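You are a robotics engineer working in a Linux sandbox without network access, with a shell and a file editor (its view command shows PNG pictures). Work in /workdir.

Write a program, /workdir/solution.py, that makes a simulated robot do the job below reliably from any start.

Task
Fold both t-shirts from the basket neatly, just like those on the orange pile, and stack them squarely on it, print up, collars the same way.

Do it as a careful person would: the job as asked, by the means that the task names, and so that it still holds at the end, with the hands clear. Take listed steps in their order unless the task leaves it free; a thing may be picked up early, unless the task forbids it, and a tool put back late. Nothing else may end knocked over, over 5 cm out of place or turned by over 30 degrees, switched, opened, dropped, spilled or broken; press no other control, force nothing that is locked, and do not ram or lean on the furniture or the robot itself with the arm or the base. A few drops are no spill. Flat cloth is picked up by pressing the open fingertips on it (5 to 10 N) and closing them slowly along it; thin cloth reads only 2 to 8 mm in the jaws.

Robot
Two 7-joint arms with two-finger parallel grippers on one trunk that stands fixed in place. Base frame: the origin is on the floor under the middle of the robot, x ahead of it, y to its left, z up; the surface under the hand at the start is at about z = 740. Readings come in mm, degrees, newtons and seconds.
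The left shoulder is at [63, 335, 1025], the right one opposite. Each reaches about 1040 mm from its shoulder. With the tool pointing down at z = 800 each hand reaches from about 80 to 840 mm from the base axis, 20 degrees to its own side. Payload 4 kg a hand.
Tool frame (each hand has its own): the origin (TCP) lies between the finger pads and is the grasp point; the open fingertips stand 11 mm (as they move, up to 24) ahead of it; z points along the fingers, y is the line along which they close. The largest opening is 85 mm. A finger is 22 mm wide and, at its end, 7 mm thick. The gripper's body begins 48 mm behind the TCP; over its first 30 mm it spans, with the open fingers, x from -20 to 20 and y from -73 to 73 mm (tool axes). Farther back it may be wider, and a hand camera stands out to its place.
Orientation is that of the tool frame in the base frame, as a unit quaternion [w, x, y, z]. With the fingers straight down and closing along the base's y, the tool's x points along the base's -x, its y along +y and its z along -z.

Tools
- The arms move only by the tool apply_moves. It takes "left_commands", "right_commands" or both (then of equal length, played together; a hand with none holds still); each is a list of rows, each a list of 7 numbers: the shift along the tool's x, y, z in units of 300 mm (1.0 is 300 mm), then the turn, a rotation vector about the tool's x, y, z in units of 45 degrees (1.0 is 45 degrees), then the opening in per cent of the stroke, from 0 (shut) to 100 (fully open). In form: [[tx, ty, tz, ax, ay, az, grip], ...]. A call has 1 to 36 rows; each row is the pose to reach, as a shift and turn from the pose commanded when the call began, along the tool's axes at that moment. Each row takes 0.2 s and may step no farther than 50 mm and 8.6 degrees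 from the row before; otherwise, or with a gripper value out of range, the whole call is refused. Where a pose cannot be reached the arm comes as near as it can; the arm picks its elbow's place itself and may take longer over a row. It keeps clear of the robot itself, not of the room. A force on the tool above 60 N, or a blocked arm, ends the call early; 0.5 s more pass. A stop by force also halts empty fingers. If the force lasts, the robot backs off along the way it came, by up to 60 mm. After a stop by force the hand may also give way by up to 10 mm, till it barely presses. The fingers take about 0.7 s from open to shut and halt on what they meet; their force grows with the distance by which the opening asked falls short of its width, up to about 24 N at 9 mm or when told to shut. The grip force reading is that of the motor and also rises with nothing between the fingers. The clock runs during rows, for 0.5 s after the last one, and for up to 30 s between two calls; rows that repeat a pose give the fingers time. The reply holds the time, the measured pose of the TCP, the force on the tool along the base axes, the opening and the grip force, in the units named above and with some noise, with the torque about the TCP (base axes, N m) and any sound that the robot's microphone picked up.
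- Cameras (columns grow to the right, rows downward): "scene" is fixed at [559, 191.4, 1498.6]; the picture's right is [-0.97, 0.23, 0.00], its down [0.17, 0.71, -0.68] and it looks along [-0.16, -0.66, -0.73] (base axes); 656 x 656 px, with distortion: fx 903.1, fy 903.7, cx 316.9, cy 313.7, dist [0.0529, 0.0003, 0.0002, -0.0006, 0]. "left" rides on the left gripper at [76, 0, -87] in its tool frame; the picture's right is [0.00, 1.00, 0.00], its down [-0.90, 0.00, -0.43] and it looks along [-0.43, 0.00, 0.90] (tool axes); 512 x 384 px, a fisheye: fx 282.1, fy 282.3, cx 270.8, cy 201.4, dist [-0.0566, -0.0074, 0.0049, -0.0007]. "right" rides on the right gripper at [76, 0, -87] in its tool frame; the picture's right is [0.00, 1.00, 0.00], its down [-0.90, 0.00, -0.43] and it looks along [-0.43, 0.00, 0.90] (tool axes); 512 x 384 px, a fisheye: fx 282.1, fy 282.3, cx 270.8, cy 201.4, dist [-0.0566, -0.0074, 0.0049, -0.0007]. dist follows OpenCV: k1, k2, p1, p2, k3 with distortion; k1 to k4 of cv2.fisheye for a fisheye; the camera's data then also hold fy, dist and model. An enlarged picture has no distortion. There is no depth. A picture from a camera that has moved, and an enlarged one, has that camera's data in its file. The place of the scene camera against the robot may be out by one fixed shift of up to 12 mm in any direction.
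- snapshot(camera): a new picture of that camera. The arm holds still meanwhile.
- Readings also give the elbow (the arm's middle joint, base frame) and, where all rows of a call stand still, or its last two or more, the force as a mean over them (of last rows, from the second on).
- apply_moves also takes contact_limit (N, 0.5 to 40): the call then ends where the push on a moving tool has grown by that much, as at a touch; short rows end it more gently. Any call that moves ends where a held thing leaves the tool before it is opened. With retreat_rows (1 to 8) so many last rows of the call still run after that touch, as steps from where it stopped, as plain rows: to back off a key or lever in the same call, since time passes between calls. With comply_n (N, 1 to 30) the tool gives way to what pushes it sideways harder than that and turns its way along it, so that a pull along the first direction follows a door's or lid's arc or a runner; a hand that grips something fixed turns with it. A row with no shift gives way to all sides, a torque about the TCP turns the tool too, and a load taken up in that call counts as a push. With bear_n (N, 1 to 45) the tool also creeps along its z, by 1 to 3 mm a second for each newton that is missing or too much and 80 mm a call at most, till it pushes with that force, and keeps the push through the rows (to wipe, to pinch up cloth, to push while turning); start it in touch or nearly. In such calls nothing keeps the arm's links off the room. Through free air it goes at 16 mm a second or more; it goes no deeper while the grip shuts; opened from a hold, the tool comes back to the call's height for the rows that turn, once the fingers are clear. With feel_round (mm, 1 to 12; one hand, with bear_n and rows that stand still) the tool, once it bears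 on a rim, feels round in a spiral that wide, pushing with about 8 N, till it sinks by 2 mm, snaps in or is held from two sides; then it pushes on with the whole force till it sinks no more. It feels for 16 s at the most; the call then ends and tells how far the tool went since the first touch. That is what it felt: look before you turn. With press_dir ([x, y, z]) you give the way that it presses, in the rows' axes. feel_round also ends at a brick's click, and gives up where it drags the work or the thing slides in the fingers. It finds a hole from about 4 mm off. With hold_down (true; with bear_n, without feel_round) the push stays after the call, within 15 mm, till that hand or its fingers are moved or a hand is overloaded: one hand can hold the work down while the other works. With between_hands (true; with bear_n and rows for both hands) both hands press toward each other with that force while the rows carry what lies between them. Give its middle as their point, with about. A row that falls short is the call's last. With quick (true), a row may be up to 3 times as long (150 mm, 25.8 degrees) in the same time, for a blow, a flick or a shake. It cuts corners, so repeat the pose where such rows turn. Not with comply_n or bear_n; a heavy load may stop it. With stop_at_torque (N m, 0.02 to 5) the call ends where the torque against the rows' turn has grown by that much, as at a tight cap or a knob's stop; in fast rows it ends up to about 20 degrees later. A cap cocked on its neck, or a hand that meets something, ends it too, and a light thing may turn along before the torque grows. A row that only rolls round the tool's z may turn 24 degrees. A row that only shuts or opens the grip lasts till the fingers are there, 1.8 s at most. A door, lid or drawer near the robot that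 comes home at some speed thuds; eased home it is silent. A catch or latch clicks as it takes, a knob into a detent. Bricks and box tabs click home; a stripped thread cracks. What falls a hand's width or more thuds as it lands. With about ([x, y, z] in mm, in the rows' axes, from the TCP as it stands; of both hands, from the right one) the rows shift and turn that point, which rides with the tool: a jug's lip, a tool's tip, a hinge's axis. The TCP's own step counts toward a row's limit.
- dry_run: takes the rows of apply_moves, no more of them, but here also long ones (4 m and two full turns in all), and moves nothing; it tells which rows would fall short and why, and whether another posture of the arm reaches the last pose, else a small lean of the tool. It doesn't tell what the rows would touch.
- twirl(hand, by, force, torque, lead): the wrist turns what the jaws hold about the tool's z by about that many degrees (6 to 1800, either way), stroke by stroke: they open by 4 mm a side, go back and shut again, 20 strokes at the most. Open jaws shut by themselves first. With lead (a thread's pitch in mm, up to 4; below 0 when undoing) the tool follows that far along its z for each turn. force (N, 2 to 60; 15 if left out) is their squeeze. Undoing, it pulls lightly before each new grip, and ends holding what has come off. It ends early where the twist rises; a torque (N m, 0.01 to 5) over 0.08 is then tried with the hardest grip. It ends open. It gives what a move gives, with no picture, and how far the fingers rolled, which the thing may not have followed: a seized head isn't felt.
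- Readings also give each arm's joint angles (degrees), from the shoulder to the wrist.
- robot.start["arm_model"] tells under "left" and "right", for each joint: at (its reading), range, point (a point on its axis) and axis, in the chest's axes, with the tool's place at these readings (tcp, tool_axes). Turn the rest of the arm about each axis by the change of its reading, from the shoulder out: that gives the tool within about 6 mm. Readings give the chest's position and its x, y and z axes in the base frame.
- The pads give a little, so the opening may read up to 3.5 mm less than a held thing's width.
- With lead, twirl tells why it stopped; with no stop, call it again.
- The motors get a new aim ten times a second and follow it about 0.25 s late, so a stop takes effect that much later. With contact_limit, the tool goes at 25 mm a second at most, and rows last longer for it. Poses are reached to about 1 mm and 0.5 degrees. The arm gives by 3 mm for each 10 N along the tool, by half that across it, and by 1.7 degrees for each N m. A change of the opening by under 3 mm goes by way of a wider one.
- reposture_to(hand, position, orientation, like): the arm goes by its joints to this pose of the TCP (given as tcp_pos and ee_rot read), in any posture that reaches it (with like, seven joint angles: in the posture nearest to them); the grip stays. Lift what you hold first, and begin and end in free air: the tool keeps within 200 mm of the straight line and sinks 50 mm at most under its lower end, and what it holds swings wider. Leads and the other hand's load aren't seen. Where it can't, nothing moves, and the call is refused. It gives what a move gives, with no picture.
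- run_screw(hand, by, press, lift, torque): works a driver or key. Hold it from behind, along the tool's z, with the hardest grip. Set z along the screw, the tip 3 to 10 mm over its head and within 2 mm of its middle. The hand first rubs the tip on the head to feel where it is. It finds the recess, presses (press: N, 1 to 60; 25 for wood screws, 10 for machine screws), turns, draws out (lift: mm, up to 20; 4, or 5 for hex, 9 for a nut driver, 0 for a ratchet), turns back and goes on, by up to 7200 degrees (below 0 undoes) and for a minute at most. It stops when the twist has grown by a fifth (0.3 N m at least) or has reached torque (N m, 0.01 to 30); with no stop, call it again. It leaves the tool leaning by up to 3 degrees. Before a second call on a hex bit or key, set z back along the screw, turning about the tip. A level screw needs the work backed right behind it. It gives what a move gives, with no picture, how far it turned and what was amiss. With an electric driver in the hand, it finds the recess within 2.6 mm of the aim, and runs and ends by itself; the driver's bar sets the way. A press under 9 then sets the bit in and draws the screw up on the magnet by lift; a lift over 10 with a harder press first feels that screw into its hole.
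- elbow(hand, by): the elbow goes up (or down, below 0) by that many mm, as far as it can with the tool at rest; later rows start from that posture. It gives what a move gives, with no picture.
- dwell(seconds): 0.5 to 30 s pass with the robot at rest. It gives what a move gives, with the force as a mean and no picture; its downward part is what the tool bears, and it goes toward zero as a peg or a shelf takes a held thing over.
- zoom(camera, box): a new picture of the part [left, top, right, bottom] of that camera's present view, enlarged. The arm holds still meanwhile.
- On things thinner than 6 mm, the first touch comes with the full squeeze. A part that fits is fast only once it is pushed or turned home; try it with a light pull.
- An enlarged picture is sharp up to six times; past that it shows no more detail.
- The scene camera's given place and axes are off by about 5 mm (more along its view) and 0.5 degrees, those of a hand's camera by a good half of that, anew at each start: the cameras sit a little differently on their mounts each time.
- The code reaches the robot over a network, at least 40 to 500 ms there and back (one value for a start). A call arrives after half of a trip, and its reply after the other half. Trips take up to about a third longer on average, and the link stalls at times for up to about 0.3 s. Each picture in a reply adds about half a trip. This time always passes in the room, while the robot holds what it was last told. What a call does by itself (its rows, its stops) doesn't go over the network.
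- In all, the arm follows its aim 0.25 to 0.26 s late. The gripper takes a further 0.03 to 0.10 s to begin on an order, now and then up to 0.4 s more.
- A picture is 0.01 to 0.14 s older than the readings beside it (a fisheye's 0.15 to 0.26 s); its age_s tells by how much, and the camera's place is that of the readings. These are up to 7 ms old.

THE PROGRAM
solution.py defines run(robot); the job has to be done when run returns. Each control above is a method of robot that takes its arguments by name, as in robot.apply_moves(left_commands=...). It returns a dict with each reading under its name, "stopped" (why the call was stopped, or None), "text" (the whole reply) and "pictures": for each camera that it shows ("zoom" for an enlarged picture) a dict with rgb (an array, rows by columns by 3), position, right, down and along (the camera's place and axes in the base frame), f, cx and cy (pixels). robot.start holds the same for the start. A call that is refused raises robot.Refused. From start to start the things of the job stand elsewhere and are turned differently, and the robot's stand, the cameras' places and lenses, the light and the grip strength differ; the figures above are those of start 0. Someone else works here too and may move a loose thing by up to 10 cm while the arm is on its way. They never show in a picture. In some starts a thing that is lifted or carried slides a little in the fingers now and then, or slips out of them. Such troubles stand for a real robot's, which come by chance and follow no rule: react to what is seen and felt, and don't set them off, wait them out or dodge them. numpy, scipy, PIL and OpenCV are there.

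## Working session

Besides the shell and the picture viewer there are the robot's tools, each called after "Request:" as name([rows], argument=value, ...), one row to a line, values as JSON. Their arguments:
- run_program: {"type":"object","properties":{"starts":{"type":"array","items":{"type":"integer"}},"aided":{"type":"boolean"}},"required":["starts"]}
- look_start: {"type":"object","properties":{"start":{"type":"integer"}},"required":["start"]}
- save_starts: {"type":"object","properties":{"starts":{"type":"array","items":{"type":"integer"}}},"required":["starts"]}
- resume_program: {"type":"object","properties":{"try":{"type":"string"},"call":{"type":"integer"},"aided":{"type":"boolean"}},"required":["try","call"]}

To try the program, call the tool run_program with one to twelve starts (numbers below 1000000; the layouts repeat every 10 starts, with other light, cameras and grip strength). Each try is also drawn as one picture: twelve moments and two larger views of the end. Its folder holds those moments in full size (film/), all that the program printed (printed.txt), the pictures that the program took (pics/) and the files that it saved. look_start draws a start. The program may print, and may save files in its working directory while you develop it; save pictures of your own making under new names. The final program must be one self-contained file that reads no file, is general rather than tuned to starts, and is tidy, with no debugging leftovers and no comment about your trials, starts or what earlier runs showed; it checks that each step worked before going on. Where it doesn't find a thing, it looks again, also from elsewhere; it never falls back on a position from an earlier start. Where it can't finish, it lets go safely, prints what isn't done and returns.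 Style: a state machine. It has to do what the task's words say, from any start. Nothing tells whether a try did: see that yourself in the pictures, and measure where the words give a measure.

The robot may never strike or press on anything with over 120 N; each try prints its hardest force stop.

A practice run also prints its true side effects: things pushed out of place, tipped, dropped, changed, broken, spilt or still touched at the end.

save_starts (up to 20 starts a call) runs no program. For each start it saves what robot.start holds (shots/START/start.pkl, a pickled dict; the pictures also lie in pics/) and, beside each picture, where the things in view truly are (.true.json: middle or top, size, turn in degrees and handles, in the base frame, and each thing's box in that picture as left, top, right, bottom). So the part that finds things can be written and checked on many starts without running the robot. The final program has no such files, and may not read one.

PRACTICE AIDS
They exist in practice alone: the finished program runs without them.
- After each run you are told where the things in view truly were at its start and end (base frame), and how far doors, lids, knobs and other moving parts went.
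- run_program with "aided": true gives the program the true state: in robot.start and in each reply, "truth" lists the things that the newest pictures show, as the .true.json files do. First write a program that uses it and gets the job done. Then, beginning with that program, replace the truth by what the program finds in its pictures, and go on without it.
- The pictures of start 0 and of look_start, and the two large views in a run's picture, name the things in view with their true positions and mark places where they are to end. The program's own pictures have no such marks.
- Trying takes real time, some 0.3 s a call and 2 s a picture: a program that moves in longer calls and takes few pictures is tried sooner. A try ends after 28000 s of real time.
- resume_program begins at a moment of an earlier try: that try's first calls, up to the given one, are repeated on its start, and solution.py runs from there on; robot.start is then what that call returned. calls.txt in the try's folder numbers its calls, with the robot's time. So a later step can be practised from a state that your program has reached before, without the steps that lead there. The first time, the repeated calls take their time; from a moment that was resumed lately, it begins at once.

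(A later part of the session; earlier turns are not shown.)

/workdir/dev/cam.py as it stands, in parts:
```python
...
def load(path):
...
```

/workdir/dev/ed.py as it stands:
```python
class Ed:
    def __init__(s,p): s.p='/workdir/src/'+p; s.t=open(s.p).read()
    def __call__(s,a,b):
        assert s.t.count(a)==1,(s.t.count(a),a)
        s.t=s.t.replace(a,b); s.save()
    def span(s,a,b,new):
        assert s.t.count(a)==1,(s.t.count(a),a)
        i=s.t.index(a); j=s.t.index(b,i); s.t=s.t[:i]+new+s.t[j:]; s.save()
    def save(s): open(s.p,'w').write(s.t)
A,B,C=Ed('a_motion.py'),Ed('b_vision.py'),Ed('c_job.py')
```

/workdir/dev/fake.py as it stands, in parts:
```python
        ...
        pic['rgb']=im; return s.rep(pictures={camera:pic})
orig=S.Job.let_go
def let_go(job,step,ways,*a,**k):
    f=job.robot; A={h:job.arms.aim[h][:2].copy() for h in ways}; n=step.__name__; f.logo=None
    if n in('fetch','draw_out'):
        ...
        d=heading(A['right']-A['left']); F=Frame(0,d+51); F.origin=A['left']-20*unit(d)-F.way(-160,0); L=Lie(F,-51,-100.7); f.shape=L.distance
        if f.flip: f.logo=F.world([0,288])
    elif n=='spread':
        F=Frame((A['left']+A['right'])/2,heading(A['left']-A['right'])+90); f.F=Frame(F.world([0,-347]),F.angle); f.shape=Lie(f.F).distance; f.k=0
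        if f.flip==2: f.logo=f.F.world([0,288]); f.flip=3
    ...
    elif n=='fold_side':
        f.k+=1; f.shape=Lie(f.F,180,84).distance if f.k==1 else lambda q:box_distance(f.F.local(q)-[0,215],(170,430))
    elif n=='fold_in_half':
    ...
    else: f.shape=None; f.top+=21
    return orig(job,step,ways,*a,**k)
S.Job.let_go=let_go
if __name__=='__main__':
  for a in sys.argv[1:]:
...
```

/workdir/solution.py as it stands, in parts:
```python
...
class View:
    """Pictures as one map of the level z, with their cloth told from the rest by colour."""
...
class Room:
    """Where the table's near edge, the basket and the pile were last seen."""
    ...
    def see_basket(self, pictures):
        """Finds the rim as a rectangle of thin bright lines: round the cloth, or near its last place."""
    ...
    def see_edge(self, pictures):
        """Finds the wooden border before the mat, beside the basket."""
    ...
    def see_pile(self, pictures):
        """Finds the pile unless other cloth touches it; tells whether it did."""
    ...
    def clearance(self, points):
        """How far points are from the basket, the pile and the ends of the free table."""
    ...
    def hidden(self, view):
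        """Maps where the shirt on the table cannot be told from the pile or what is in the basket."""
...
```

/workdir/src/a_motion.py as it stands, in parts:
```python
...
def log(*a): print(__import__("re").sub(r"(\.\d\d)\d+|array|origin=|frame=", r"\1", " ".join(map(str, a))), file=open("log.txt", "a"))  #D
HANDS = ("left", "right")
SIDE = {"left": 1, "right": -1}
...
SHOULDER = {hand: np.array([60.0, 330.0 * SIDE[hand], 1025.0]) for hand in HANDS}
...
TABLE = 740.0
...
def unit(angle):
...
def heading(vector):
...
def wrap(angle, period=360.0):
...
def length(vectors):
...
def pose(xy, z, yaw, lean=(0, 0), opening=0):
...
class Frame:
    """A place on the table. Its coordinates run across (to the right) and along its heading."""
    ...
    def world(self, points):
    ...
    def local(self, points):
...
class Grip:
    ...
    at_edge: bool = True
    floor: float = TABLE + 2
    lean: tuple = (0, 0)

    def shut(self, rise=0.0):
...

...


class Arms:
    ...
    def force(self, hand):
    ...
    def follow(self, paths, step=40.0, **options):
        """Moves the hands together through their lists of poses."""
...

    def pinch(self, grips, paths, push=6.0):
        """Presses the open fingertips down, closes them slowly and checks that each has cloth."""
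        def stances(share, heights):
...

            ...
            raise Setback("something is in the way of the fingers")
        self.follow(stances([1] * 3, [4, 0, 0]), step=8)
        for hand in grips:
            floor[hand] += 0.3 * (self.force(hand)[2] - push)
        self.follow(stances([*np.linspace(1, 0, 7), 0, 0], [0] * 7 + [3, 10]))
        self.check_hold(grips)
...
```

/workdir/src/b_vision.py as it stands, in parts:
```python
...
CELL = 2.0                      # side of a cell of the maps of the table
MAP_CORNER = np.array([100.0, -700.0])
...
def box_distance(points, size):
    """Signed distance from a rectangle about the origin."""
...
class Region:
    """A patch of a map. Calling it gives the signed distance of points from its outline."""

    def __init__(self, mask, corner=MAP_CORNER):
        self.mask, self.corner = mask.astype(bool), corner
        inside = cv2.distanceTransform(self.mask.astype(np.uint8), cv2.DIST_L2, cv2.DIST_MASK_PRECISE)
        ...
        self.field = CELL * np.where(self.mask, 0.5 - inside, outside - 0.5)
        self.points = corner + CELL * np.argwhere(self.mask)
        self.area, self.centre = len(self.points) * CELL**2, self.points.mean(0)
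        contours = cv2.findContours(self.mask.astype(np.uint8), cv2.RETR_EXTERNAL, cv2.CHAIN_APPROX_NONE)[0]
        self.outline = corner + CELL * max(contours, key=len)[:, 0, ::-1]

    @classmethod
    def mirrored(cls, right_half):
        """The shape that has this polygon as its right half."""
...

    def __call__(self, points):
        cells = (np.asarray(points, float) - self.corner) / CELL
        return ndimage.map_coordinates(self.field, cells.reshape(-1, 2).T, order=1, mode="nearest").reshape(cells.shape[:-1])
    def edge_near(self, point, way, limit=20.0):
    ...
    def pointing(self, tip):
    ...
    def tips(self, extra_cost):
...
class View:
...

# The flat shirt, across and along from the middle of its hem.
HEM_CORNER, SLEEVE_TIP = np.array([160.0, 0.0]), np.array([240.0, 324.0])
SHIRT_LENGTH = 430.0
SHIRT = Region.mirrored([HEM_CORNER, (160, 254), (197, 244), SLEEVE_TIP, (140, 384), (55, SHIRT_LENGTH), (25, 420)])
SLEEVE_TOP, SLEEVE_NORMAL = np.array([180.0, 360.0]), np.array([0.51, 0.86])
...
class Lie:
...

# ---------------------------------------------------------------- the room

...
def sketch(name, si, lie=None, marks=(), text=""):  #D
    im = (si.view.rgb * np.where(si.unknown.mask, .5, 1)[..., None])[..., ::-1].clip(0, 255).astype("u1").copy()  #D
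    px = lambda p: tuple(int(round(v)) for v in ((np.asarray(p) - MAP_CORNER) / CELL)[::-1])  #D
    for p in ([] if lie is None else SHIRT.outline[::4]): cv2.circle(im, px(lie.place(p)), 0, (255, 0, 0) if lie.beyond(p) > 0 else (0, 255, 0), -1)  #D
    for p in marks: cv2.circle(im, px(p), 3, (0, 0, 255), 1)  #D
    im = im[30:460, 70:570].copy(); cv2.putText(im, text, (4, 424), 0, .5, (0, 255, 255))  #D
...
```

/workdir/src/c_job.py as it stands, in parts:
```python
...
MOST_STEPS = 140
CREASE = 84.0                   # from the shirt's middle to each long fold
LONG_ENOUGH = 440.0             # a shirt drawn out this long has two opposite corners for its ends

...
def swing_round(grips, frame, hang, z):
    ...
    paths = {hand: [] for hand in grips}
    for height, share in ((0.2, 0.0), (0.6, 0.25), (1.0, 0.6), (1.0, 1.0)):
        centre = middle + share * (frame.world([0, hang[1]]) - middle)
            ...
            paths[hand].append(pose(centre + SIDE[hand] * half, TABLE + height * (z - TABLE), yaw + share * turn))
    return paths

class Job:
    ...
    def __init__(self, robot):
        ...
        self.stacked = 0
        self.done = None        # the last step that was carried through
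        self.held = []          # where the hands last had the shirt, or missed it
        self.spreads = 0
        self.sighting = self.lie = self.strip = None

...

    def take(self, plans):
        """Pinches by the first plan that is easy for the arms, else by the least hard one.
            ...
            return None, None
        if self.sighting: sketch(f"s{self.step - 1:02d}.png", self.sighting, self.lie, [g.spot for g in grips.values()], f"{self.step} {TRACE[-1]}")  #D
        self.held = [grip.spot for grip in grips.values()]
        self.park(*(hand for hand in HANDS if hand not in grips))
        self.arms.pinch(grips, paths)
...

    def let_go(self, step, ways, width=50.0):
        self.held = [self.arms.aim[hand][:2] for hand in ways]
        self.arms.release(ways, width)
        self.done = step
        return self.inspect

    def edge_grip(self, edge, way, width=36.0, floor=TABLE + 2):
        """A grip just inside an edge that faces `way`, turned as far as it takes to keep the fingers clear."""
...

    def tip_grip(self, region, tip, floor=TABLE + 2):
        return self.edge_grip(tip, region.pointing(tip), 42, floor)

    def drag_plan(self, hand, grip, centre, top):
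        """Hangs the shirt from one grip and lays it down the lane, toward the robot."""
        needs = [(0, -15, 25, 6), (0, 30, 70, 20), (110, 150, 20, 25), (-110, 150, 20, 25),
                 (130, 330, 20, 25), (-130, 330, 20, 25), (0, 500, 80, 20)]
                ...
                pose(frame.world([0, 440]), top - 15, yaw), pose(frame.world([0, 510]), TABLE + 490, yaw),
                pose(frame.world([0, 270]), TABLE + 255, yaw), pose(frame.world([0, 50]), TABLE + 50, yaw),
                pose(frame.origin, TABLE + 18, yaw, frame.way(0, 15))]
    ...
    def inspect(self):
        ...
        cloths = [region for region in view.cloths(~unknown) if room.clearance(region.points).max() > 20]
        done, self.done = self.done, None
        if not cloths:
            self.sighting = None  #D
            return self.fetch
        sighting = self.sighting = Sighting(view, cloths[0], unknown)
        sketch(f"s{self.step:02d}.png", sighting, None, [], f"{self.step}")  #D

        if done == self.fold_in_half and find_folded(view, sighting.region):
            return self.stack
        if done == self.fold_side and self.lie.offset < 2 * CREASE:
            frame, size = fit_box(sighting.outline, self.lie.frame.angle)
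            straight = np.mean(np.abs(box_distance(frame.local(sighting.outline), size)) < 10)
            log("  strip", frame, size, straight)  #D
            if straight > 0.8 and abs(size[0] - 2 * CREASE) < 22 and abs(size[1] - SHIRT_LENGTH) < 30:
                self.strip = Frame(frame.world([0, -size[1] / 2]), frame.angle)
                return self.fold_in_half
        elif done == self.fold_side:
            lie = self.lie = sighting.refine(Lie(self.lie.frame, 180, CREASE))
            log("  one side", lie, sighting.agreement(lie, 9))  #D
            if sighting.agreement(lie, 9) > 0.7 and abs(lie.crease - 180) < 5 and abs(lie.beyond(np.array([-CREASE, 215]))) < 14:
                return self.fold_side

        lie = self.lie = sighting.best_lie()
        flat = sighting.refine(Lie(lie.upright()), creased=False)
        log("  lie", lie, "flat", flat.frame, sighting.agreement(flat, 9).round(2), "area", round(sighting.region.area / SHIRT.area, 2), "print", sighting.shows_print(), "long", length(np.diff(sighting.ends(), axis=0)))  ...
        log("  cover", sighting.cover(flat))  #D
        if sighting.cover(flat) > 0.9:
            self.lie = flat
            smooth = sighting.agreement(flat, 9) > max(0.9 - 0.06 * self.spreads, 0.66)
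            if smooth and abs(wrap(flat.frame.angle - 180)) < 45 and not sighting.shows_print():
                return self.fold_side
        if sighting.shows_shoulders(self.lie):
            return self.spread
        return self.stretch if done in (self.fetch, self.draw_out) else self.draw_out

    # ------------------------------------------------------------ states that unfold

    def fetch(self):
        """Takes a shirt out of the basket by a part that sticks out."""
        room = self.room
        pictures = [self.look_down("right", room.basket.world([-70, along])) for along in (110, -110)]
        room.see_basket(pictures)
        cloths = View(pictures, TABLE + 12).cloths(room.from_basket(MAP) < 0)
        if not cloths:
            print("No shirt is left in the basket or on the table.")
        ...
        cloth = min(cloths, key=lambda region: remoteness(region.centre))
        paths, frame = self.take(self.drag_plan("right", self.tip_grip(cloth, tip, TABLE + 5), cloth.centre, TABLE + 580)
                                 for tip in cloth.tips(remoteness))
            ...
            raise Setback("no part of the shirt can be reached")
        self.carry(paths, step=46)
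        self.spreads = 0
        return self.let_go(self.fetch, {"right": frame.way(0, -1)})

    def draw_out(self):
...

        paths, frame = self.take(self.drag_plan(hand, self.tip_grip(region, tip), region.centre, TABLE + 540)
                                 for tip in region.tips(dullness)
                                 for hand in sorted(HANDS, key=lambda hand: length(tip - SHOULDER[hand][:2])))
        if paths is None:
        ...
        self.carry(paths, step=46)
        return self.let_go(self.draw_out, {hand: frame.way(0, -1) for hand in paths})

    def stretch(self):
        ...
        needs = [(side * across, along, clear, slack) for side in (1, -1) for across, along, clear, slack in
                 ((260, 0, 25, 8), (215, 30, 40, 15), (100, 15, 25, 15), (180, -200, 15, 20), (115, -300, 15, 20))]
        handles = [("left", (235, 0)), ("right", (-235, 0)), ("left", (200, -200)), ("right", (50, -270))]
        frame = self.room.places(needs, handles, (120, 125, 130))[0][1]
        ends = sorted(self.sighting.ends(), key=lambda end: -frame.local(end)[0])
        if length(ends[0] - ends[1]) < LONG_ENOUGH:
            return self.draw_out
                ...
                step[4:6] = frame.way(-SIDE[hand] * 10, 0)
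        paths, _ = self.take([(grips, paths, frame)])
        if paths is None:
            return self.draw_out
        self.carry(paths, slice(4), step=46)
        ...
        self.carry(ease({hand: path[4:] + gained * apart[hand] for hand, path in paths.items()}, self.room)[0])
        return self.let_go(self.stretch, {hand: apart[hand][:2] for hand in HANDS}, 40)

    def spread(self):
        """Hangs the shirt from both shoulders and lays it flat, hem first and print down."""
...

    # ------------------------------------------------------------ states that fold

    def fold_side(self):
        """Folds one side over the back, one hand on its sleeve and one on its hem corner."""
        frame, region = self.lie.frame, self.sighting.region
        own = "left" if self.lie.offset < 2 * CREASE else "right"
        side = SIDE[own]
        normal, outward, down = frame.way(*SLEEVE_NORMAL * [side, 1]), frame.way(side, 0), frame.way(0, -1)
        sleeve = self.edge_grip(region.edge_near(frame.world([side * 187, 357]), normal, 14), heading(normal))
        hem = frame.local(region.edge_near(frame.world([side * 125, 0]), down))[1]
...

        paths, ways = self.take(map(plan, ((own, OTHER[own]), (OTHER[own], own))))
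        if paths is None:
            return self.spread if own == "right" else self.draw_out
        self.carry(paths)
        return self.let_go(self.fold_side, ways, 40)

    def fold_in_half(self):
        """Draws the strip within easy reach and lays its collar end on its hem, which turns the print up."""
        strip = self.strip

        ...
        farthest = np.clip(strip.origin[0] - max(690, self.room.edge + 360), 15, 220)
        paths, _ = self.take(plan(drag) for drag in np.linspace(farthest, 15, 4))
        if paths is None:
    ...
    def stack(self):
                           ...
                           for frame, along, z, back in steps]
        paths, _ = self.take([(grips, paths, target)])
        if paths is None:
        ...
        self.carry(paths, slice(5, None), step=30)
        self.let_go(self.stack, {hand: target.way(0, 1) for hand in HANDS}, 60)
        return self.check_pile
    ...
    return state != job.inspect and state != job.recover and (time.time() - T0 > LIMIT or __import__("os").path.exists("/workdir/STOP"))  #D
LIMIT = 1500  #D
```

View /workdir/view/a.png

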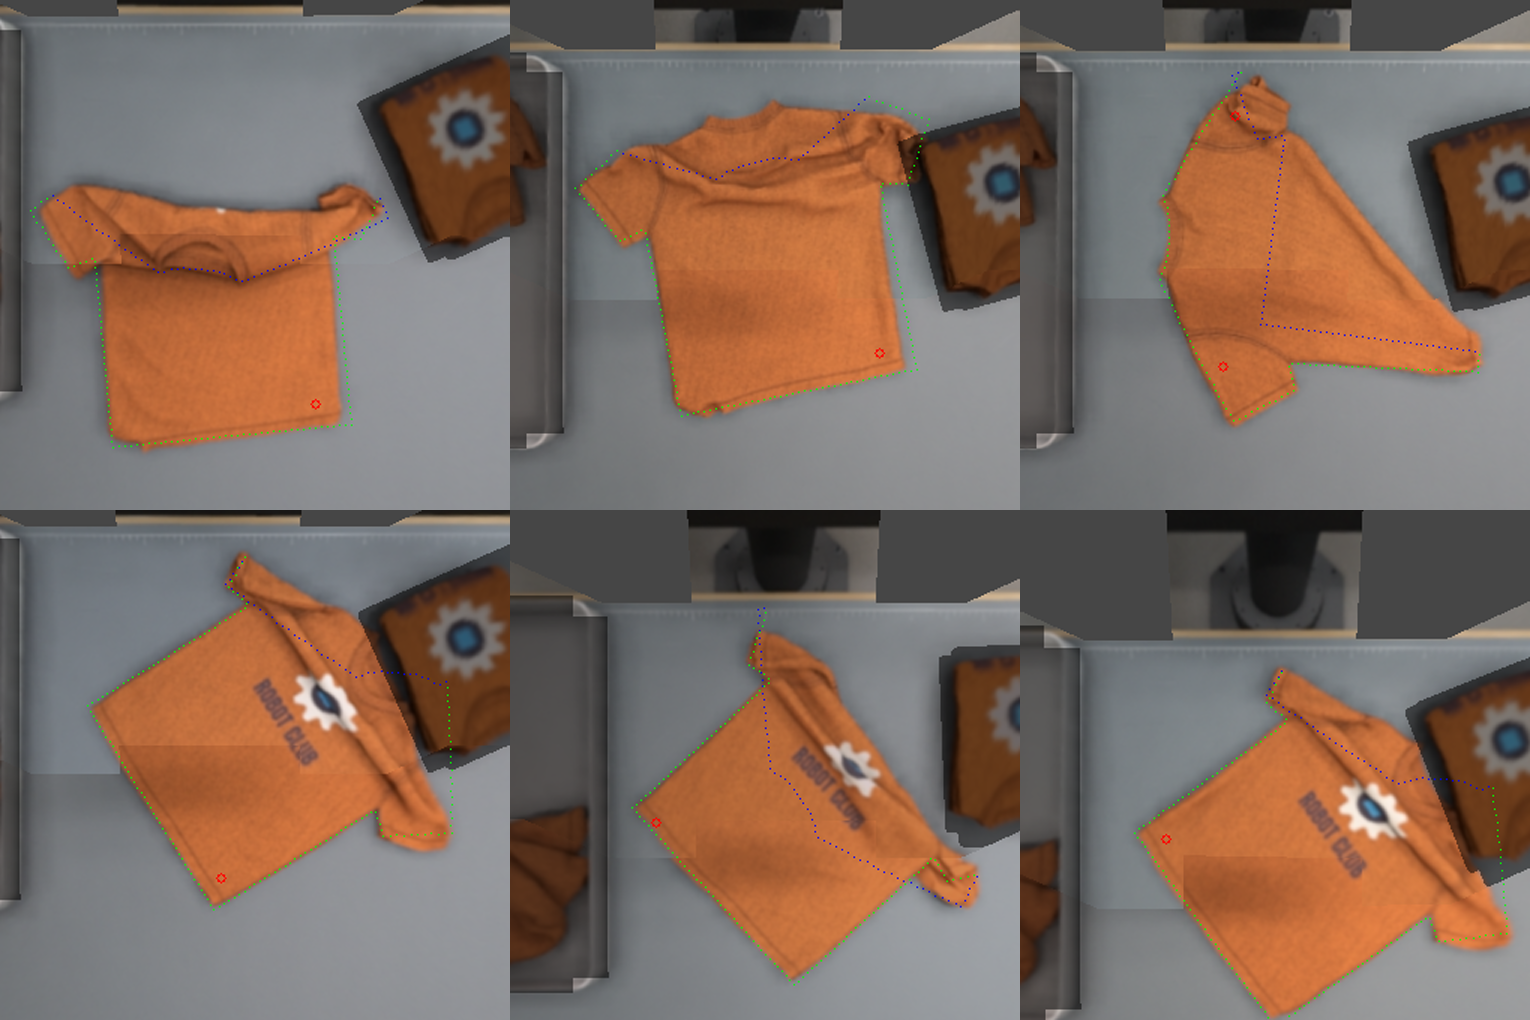

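```bash
cd /workdir && PYTHONPATH=dev python3 - <<'E'
from ed import *
B.span('# The flat shirt, across','# ---------------------------------------------------------------- the room','''def edge_of(corners):
    """Points round an anticlockwise polygon, as rows of their place and their outward normal."""
    rows = []
    for first, last in zip(corners, np.roll(corners, -1, axis=0)):
        count = max(1, round(length(last - first) / 8))
        rows += [[*first + (last - first) * (k + 0.5) / count, *unit(heading(last - first) - 90)] for k in range(count)]
    return np.array(rows)


# The flat shirt, across and along from the middle of its hem.
SHIRT_LENGTH, HALF_WIDTH = 430.0, 160.0
CREASE = 84.0                   # from the shirt's middle to each long fold
RIGHT_HALF = np.array([(HALF_WIDTH, 0), (HALF_WIDTH, 254), (197, 244), (240, 324), (140, 384), (55, SHIRT_LENGTH), (25, 420)])
LEFT_HALF = RIGHT_HALF[::-1] * [-1, 1]
SLEEVE_TOP, SLEEVE_NORMAL = np.array([187.0, 357.0]), np.array([0.51, 0.86])
FLAT = edge_of(np.vstack([RIGHT_HALF, LEFT_HALF]))
ONE_SIDE_FOLDED = edge_of(np.vstack([(CREASE, 0), (CREASE, 414), RIGHT_HALF[-2:], LEFT_HALF]))
HEM, SHOULDERS = FLAT[FLAT[:, 1] < 190], FLAT[FLAT[:, 1] > 345]
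BODY = FLAT[np.abs(FLAT[:, 0]) <= HALF_WIDTH]
SLEEVES = [FLAT[side * FLAT[:, 0] > HALF_WIDTH + 12] for side in (1, -1)]


class Sighting:
    """The shirt on the table as one look shows it; `unknown` maps where it cannot be made out."""

    def __init__(self, view, region, unknown):
        self.view, self.region = view, region
        self.unknown = Region(unknown)
        self.outline = region.outline[self.unknown(region.outline) > 5]

    def share(self, frame, edge, tolerance=8):
        """How much of an edge, laid out in the frame, runs along the outline. What is hidden counts in part."""
        points, within = frame.world(edge[:, :2]), frame.world(edge[:, :2] - 15 * edge[:, 2:])
        found = (np.abs(self.region(points)) < tolerance) & (self.region(within) < 0)
        return np.where(self.unknown(points) < 4, 0.5, found).mean(-1)

    def refine(self, frame, edge):
        def misfit(values):
            points = Frame(values[:2], values[2]).world(edge[:, :2])
            return np.where(self.unknown(frame.world(edge[:, :2])) < 4, 0, self.region(points))

        for scale in (10, 3):
            found = least_squares(misfit, [*frame.origin, frame.angle], loss="cauchy", f_scale=scale, max_nfev=30).x
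            frame = Frame(found[:2], found[2])
        return frame

    def match(self, edge):
        """The frame in which an edge runs best along the outline."""
        anchor, spots, rough = edge[np.abs(edge[:, 0]).argmin(), :2], self.outline[::3, None], []
        for angle in range(0, 360, 4):
            origins = spots - Frame(0, angle).way(*anchor)
            shares = self.share(Frame(origins, angle), edge[::2], 11)
            rough.append((shares.max(), Frame(origins[shares.argmax(), 0], angle)))
        frames = [self.refine(frame, edge) for _, frame in sorted(rough, key=lambda entry: -entry[0])[:8]]
        return max(frames, key=lambda frame: self.share(frame, edge, 6))

    def shows_print(self):
        return (self.view.logo & self.region.mask).sum() * CELL**2 > 250

    def ends(self):
        """The two points of the outline that are farthest apart, rather on the far left and near right."""
        hull = cv2.convexHull(self.outline.astype(np.float32))[:, 0].astype(float)
        gaps = length(hull[:, None] - hull) + 0.08 * (hull[:, None] - hull) @ unit(45)
        return hull[list(np.unravel_index(gaps.argmax(), gaps.shape))]


''')
B.span('    @classmethod\n    def mirrored','    def __call__','')
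B('def __init__(self, mask, corner=MAP_CORNER):\n        self.mask, self.corner = mask.astype(bool), corner','def __init__(self, mask):\n        self.mask = mask.astype(bool)')
B('self.points = corner +','self.points = MAP_CORNER +'); B('self.outline = corner +','self.outline = MAP_CORNER +'); B('- self.corner)','- MAP_CORNER)')
B.span('    for p in ([] if lie is None','    for p in marks','    for p in ([] if lie is None else lie.world(FLAT[:, :2])): cv2.circle(im, px(p), 0, (0, 255, 0), -1)  #D\n')

A('''        self.follow(stances([1] * 3, [4, 0, 0]), step=8)
        for hand in grips:
            floor[hand] += 0.3 * (self.force(hand)[2] - push)
''','''        for heights in ([4, 0, 0], [0, 0], [0, 0]):
            self.follow(stances([1] * 3, heights), step=8)
            pushes = {hand: self.force(hand)[2] for hand in grips}
            floor = {hand: floor[hand] + 0.3 * (pushes[hand] - push) for hand in grips}
            if min(pushes.values()) > push / 2:
                break
''')
A('push=6.0','push=8.0'); A('floor: float = TABLE + 2','floor: float = TABLE')

C('''CREASE = 84.0                   # from the shirt's middle to each long fold
LONG_ENOUGH = 440.0             # a shirt drawn out this long has two opposite corners for its ends''','''LONG_ENOUGH = 400.0             # a shirt drawn out this long has two corners for its ends''')
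C.span('    for height, share in ((0.2','    return paths','''    for height, way, share in ((0.2, 0.0, 0.0), (0.5, 0.2, 0.5), (1.0, 0.6, 0.9), (1.0, 1.0, 1.0)):
        centre = middle + way * (frame.world([0, hang[1]]) - middle)
        half = unit(first + share * (last - first)) * ((1 - way) * length(span) / 2 + way * hang[0])
        for hand, grip in grips.items():
            yaw = grip.shut()[3]
            turn = nearest_yaw(yaw + last - first, hang[2]) - yaw
            paths[hand].append(pose(centre + SIDE[hand] * half, TABLE + height * (z - TABLE), yaw + share * turn))
''')
C('''        self.done = None        # the last step that was carried through
''','''        self.last = None        # the last step that pinched the shirt
''')
C('''        self.spreads = 0
        self.sighting = self.lie = self.strip = None''','''        self.spreads = 0        # how often it has been laid out
        self.folds = 0          # how many of its three folds have been begun
        self.sighting = self.shirt = None''')
C('def take(self, plans):','def take(self, step, plans):')
C('''        self.held = [grip.spot for grip in grips.values()]
''','''        self.last, self.held = step, [grip.spot for grip in grips.values()]
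''')
C('self.sighting, self.lie, [g','self.sighting, self.shirt, [g')
C('def let_go(self, step, ways, width=50.0):','def let_go(self, ways, width=40.0):'); C('        self.done = step\n','')
C('width=36.0, floor=TABLE + 2','width=36.0, floor=TABLE'); C('tip, floor=TABLE + 2):','tip, floor=TABLE):'); C('region.pointing(tip), 42, floor','region.pointing(tip), 38, floor'); C('tip, TABLE + 5)','tip, TABLE + 4)')
C('needs = [(0, -15, 25, 6), (0, 30, 70, 20),','needs = [(0, -25, 30, 6), (60, 20, 25, 10), (-60, 20, 25, 10),')
C('pose(frame.world([0, 270]), TABLE + 255, yaw), pose(frame.world([0, 50]), TABLE + 50, yaw),','pose(frame.world([0, 470]), TABLE + 400, yaw), pose(frame.world([0, 80]), TABLE + 50, yaw),')
C('        done, self.done = self.done, None\n','')
C.span('        sighting = self.sighting = Sighting','    # ------------------------------------------------------------ states that unfold','''        self.sighting = Sighting(view, cloths[0], unknown)
        sketch(f"s{self.step:02d}.png", self.sighting, None, [], f"{self.step}")  #D
        return self.next_fold() or self.next_unfolding()

    def next_fold(self):
        """The step that follows the folds begun, if the shirt has the shape that they should give it."""
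        sighting = self.sighting
        if self.folds >= 3 and find_folded(sighting.view, sighting.region):
            return self.stack
        if self.folds >= 2:
            frame, size = fit_box(sighting.outline, self.shirt.angle)
            straight = np.mean(np.abs(box_distance(frame.local(sighting.outline), size)) < 10)
            log("  strip", frame, size, straight)  #D
            if straight > 0.8 and abs(size[0] - 2 * CREASE) < 22 and abs(size[1] - SHIRT_LENGTH) < 30:
                self.shirt = Frame(frame.world([0, -size[1] / 2]), frame.angle)
                return self.fold_in_half
        if self.folds >= 1:
            frame = sighting.refine(self.shirt, ONE_SIDE_FOLDED)
            log("  one side", frame, sighting.share(frame, ONE_SIDE_FOLDED, 11))  #D
            if sighting.share(frame, ONE_SIDE_FOLDED, 11) > 0.75:
                self.shirt = frame
                return self.fold_second_side
        self.folds = 0
        return None

    def next_unfolding(self):
        """The step that makes the most of the edges that lie in the open."""
        sighting, share = self.sighting, self.sighting.share
        hem = sighting.match(HEM)
        tops = [(sighting.match(edge), edge) for edge in (np.vstack([SHOULDERS, sleeve]) for sleeve in SLEEVES)]
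        top, top_edge = max(tops, key=lambda entry: share(*entry))
        flat = sighting.refine(max(hem, top, key=lambda frame: share(frame, FLAT)), FLAT)
        sleeves = min(share(flat, sleeve, 14) for sleeve in SLEEVES)
        log("  hem", hem, share(hem, HEM), "top", top, share(top, top_edge), "body", share(flat, BODY), "sleeves", sleeves, "print", sighting.shows_print(), "long", length(np.diff(sighting.ends(), axis=0)))  #D
        leeway = 0.04 * min(self.spreads, 5)
        if share(flat, BODY) > 0.92 - leeway and sleeves > 0.7 - 2 * leeway:
            if abs(wrap(flat.angle - 180)) < 45 and not sighting.shows_print():
                self.shirt = flat
                return self.fold_first_side
        if share(hem, HEM) > 0.8 and self.last != self.spread_by_hem:
            self.shirt = hem
            return self.spread_by_hem
        if share(top, top_edge) > 0.72 or share(flat, BODY) > 0.75:
            self.shirt = flat if share(flat, BODY) > 0.75 else top
            return self.spread_by_shoulders
        return self.stretch

''')
C('self.take(self.drag_plan("right", self.tip_grip(cloth, tip, TABLE + 4), cloth.centre, TABLE + 580)\n                                 for tip in cloth.tips(remoteness))','self.take(self.fetch, (self.drag_plan("right", self.tip_grip(cloth, tip, TABLE + 4), cloth.centre, TABLE + 580)\n                                              for tip in cloth.tips(remoteness)))')
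C('''        self.carry(paths, step=46)
        self.spreads = 0
        return self.let_go(self.fetch, {''','''        self.spreads = self.folds = 0
        self.carry(paths, step=46)
        return self.let_go({''')
C('''self.take(self.drag_plan(hand, self.tip_grip(region, tip), region.centre, TABLE + 540)
                                 for tip in region.tips(dullness)
                                 for hand in sorted(HANDS, key=lambda hand: length(tip - SHOULDER[hand][:2])))''','''self.take(self.draw_out, (self.drag_plan(hand, self.tip_grip(region, tip), region.centre, TABLE + 540)
                                                 for tip in region.tips(dullness)
                                                 for hand in sorted(HANDS, key=lambda hand: length(tip - SHOULDER[hand][:2]))))''')
C('self.let_go(self.draw_out, ','self.let_go(')
C('((260, 0, 25, 8), (215, 30, 40, 15), (100, 15, 25, 15), (180, -200, 15, 20), (115, -300, 15, 20))]','((260, 0, 25, 8), (215, 20, 40, 15), (110, 15, 20, 15), (40, 50, 10, 30), (180, -200, 15, 20), (150, -320, 40, 15))]')
C('(120, 125, 130)','(105, 110, 115)')
C('if length(ends[0] - ends[1]) < LONG_ENOUGH:','if length(ends[0] - ends[1]) < LONG_ENOUGH or self.last == self.stretch:')
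C('''        paths, _ = self.take([(grips, paths, frame)])
        if paths is None:
            return self.draw_out''','''        paths, _ = self.take(self.stretch, [(grips, paths, frame)])
        if paths is None:
            return self.draw_out''')
C('self.let_go(self.stretch, {hand: apart[hand][:2] for hand in HANDS}, 40)','self.let_go({hand: apart[hand][:2] for hand in HANDS})')
C.span('    def spread(self):','    # ------------------------------------------------------------ states that fold','''    def spread_by_hem(self):
        pair = []
        for side in (1, -1):
            way = self.shirt.way(side, -1) / np.sqrt(2)
            corner = self.sighting.region.edge_near(self.shirt.world([side * HALF_WIDTH, 0]), way, 25)
            pair.append(self.edge_grip(corner, heading(way), 34))
        return self.spread(self.spread_by_hem, pair, (139, 20), SHIRT_LENGTH)

    def spread_by_shoulders(self):
        pair = []
        for side in (1, -1):
            way = self.shirt.way(*SLEEVE_NORMAL * [side, 1])
            pair.append(self.edge_grip(self.sighting.region.edge_near(self.shirt.world([side * 172, 365]), way, 30), heading(way), 32))
        return self.spread(self.spread_by_shoulders, pair, (160, 346), 0)

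    def spread(self, step, pair, hold, tail):
        """Hangs the shirt from a pair of grips and lays it flat, print down and collar toward the robot.

        hold: where a grip is on the shirt, across and along. tail: how far along its lowest edge is.
        """
        grips = dict(zip(HANDS, pair[::-1] if self.sighting.shows_print() else pair))
        drop, way = abs(hold[1] - tail), np.sign(hold[1] - tail)

        def plan(frame):
            paths = swing_round(grips, frame, (hold[0], tail + way * 40, frame.angle + 90), TABLE + drop + 80)
            for hand, path in paths.items():
                side, yaw = SIDE[hand], path[-1][3]
                path += [pose(frame.world([side * hold[0], tail + way * gone]), TABLE + z, yaw - side * way * toe, frame.way(-side * 10, -way * back))
                         for gone, z, toe, back in ((-30, drop + 35, 0, 0), (10, drop - 25, 0, 0), (drop - 50, 50, 15, 15), (drop, 17, 25, 25))]
            return grips, paths, frame

        needs = [(side * across, along, clear, slack) for side in (1, -1) for across, along, clear, slack in
                 ((160, 0, 20, 8), (185, 45, 25, 8), (160, 150, 15, 8), (197, 244, 8, 12), (240, 324, 10, 14),
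                  (178, 350, 34, 4), (205, 390, 20, 12), (110, 405, 15, 12), (55, SHIRT_LENGTH, 25, 8))]
        handles = [(hand, (side * across, along)) for hand, side in SIDE.items()
                   for across, along in ((130, 36), (172, 350), (-172, 330), (-130, 130))]
        places = self.room.places(needs, handles, range(165, 201, 5))
        places.sort(key=lambda place: place[0] + ((place[1].angle - 180) / 15)**2)
        paths, frame = self.take(step, (plan(frame) for _, frame in places[:3]))
        if paths is None:
            return self.stretch
        self.carry(paths, slice(5))
        self.carry(paths, slice(5, None))
        self.spreads += 1
        return self.let_go({hand: frame.way(0, way) for hand in HANDS})

''')
C('''    def fold_side(self):
''','''    def fold_first_side(self):
        self.folds = 1
        return self.fold_side("left")

    def fold_second_side(self):
        self.folds = 2
        return self.fold_side("right")

    def fold_side(self, own):
''')
C('''        frame, region = self.lie.frame, self.sighting.region
        own = "left" if self.lie.offset < 2 * CREASE else "right"
        side = SIDE[own]
''','''        frame, region, side = self.shirt, self.sighting.region, SIDE[own]
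''')
C('frame.world([side * 187, 357])','frame.world(SLEEVE_TOP * [side, 1])')
C('self.take(map(plan,','self.take(self.fold_side, map(plan,')
C('return self.spread if own == "right" else self.draw_out','return self.stretch')
C('self.let_go(self.fold_side, ways, 40)','self.let_go(ways)')
C('strip = self.strip','strip = self.shirt')
C('self.take(plan(drag) for drag in np.linspace(farthest, 15, 4))','self.take(self.fold_in_half, map(plan, np.linspace(farthest, 15, 4)))')
C('''        self.carry(paths)
        return self.let_go(self.fold_in_half, {hand: strip.way(0, -1) for hand in HANDS})''','''        self.folds = 3
        self.carry(paths)
        return self.let_go({hand: strip.way(0, -1) for hand in HANDS}, 50)''')
C('self.take([(grips, paths, target)])','self.take(self.stack, [(grips, paths, target)])')
C('self.let_go(self.stack, {','self.let_go({')
C('LIMIT = 1500','LIMIT = 1900')
E
./mk.sh; python3 - <<'E'
t=open('/workdir/dev/fake.py').read()
t=t.replace("orig=S.Job.let_go","""import types
OLD=types.ModuleType('old'); sys.modules['old']=OLD; exec(open('/workdir/src_ctx2/a_motion.py').read()+open('/workdir/src_ctx2/b_vision.py').read(),OLD.__dict__); Lie=OLD.Lie
orig=S.Job.let_go""").replace('Region.mirrored','OLD.Region.mirrored').replace('def let_go(job,step,ways','def let_go(job,ways').replace('n=step.__name__','n=job.last.__name__').replace('orig(job,step,ways','orig(job,ways')
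t=t.replace("n=='spread':","n.startswith('spread'):").replace("F.world([0,-347])","F.world([0,-347 if 'should' in n else -20])").replace('Lie(f.F,180,84)','Lie(f.F,0,84)')
t=t.replace("        if f.flip: f.logo","        if os.environ.get('T'): F=Frame((A['left']+A['right'])/2,d-90); F=Frame(F.world([0,-310]),F.angle); f.shape=Lie(F,90,330).distance\n        if f.flip: f.logo")
open('/workdir/dev/fake.py','w').write(t)
E
rm -rf /tmp/fake*; export OMP_NUM_THREADS=1; (T=1 python3 dev/fake.py 00 01 20 21 30 31 70 71 & python3 dev/fake.py 001 011 201 211 301 311 701 711; wait) | cut -c1-200;  grep -H "plan" /tmp/fake*/log.txt | awk '$3>1' | grep Frame | cut -c10-200 | sort -u | head -12
```

```text
001 survey fetch stretch spread_by_shoulders fold_first_side fold_second_side fold_in_half stack check_pile t=266 real=25
011 survey fetch stretch spread_by_shoulders fold_first_side fold_second_side fold_in_half stack check_pile t=266 real=25
201 survey fetch stretch spread_by_shoulders spread_by_hem fold_first_side fold_second_side fold_in_half stack check_pile t=308 real=35
211 survey fetch stretch spread_by_shoulders spread_by_hem fold_first_side fold_second_side fold_in_half stack check_pile t=310 real=32
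301 survey fetch stretch spread_by_shoulders fold_first_side fold_second_side fold_in_half stack check_pile t=268 real=28
311 survey fetch stretch spread_by_shoulders fold_first_side fold_second_side fold_in_half stack check_pile t=269 real=25
701 survey fetch stretch spread_by_shoulders fold_first_side fold_second_side fold_in_half stack check_pile t=272 real=25
711 survey fetch stretch spread_by_shoulders fold_first_side fold_second_side fold_in_half stack check_pile t=272 real=25
00 survey fetch stretch spread_by_hem fold_first_side fold_second_side fold_in_half stack check_pile t=267 real=26
01 survey fetch stretch spread_by_hem fold_first_side fold_second_side fold_in_half stack check_pile t=267 real=25
20 survey fetch stretch spread_by_hem spread_by_shoulders fold_first_side fold_second_side fold_in_half stack check_pile t=304 real=35
21 survey fetch stretch spread_by_hem spread_by_shoulders fold_first_side fold_second_side fold_in_half stack check_pile t=304 real=33
30 survey fetch stretch spread_by_hem fold_first_side fold_second_side fold_in_half stack check_pile t=267 real=29
31 survey fetch stretch spread_by_hem fold_first_side fold_second_side fold_in_half stack check_pile t=267 real=29
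70 survey fetch stretch spread_by_hem fold_first_side fold_second_side fold_in_half stack check_pile t=272 real=25
71 survey fetch stretch spread_by_hem fold_first_side fold_second_side fold_in_half stack check_pile t=272 real=25
20/log.txt:  plan 1.8 1.7 Frame(([810., 150.]), angle=200) {'left': (([879.,  15.]), -20, ([250.,  32., -13.])), 'right': (([ 627., -101.]), -110, ([-20.,   7.,  -3.]))}
20/log.txt:  plan 1.9 1.7 Frame(([810., 120.]), angle=195) {'left': (([879.,  15.]), -20, ([250.,  32., -14.])), 'right': (([ 627., -101.]), -110, ([-20.,   7.,  -2.]))}
20/log.txt:  plan 1.9 1.7 Frame(([900.,  30.]), angle=180) {'left': (([879.,  15.]), -20, ([250.,  32., -13.])), 'right': (([ 627., -101.]), -110, ([-20.,   7.,  -2.]))}
201/log.txt:  plan 2.1 0.1 Frame(([810., 120.]), angle=195) {'left': (([745., 276.]), 65, ([335.,   5.,  -2.])), 'right': (([840.,  13.]), -25, ([65., 21., 41.]))}
201/log.txt:  plan 2.1 0.1 Frame(([810., 150.]), angle=200) {'left': (([745., 276.]), 65, ([335.,   5.,  -2.])), 'right': (([840.,  13.]), -25, ([65., 21., 41.]))}
201/log.txt:  plan 2.1 0.1 Frame(([900.,  30.]), angle=180) {'left': (([745., 276.]), 65, ([335.,   8.,  -4.])), 'right': (([840.,  13.]), -25, ([65., 21., 41.]))}
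21/log.txt:  plan 1.8 1.7 Frame(([810., 150.]), angle=200) {'left': (([879.,  15.]), -20, ([250.,  32., -13.])), 'right': (([ 627., -101.]), -110, ([-20.,   7.,  -3.]))}
21/log.txt:  plan 1.9 1.7 Frame(([810., 120.]), angle=195) {'left': (([879.,  15.]), -20, ([250.,  32., -14.])), 'right': (([ 627., -101.]), -110, ([-20.,   7.,  -2.]))}
21/log.txt:  plan 1.9 1.7 Frame(([900.,  30.]), angle=180) {'left': (([879.,  15.]), -20, ([250.,  32., -13.])), 'right': (([ 627., -101.]), -110, ([-20.,   7.,  -2.]))}
211/log.txt:  plan 2.1 0.1 Frame(([810., 120.]), angle=195) {'left': (([745., 276.]), 65, ([335.,   5.,  -2.])), 'right': (([840.,  13.]), -25, ([65., 21., 41.]))}
211/log.txt:  plan 2.1 0.1 Frame(([810., 150.]), angle=200) {'left': (([745., 276.]), 65, ([335.,   5.,  -2.])), 'right': (([840.,  13.]), -25, ([65., 21., 41.]))}
211/log.txt:  plan 2.1 0.1 Frame(([900.,  30.]), angle=180) {'left': (([745., 276.]), 65, ([335.,   8.,  -4.])), 'right': (([840.,  13.]), -25, ([65., 21., 41.]))}
```

```bash
cd /workdir && cat > dev/t2.py <<'E'
"""t2.py run starts: re-evaluate the inspect pictures of a run"""
import sys,glob,re,os; sys.path[:0]=['/workdir','/workdir/dev']
import solution as S; from solution import *
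from cam import load
def sightings(d):
    fs=sorted(glob.glob(d+'/pics/*.png'),key=lambda f:int(os.path.basename(f).split('_')[0])); k=[os.path.basename(f)[:-4].split('_')[1] for f in fs]
    R=Room(); S.log=lambda *a:0
    R.see_basket([load(fs[3])]); R.see_pile([load(fs[4])]); R.see_edge([load(fs[3])])
    for i in range(5,len(fs)-2):
        if k[i:i+3]==['left','right','right']:
            R.see_pile([load(fs[i])]); v=View([load(f) for f in fs[i+1:i+3]],746); u=R.hidden(v); c=[r for r in v.cloths(~u) if R.clearance(r.points).max()>20]
            if c: yield os.path.basename(fs[i])[:3],R,Sighting(v,c[0],u)
if __name__=='__main__':
  ims=[]
  for s in sys.argv[2:]:
    for n,R,si in sightings(f'/workdir/runs/{sys.argv[1]}_start{s}'):
        J=Job.__new__(Job); J.sighting=si; J.room=R; J.spreads=0; J.last=None; J.shirt=None; L=[]; S.log=lambda *a:L.extend(a); r=J.next_unfolding().__name__; S.log=lambda *a:0
        im=sketch(None,si,J.shirt)[15:415,70:450].copy(); cv2.putText(im,r[-9:]+' '+' '.join('%.2f'%x for x in L if isinstance(x,float)),(2,392),0,.7,(0,255,255),2); ims.append(cv2.resize(im,(190,200),interpolation=cv2.INTER_AREA))
  while len(ims)%9: ims.append(ims[0]*0)
  cv2.imwrite('/workdir/view/a.png',np.vstack([np.hstack(ims[i:i+9]) for i in range(0,len(ims),9)]))
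E
time python3 dev/t2.py 017 0 1 2 3 4 6
```

```text
real	0m46.556s
user	0m47.449s
sys	0m0.658s
```

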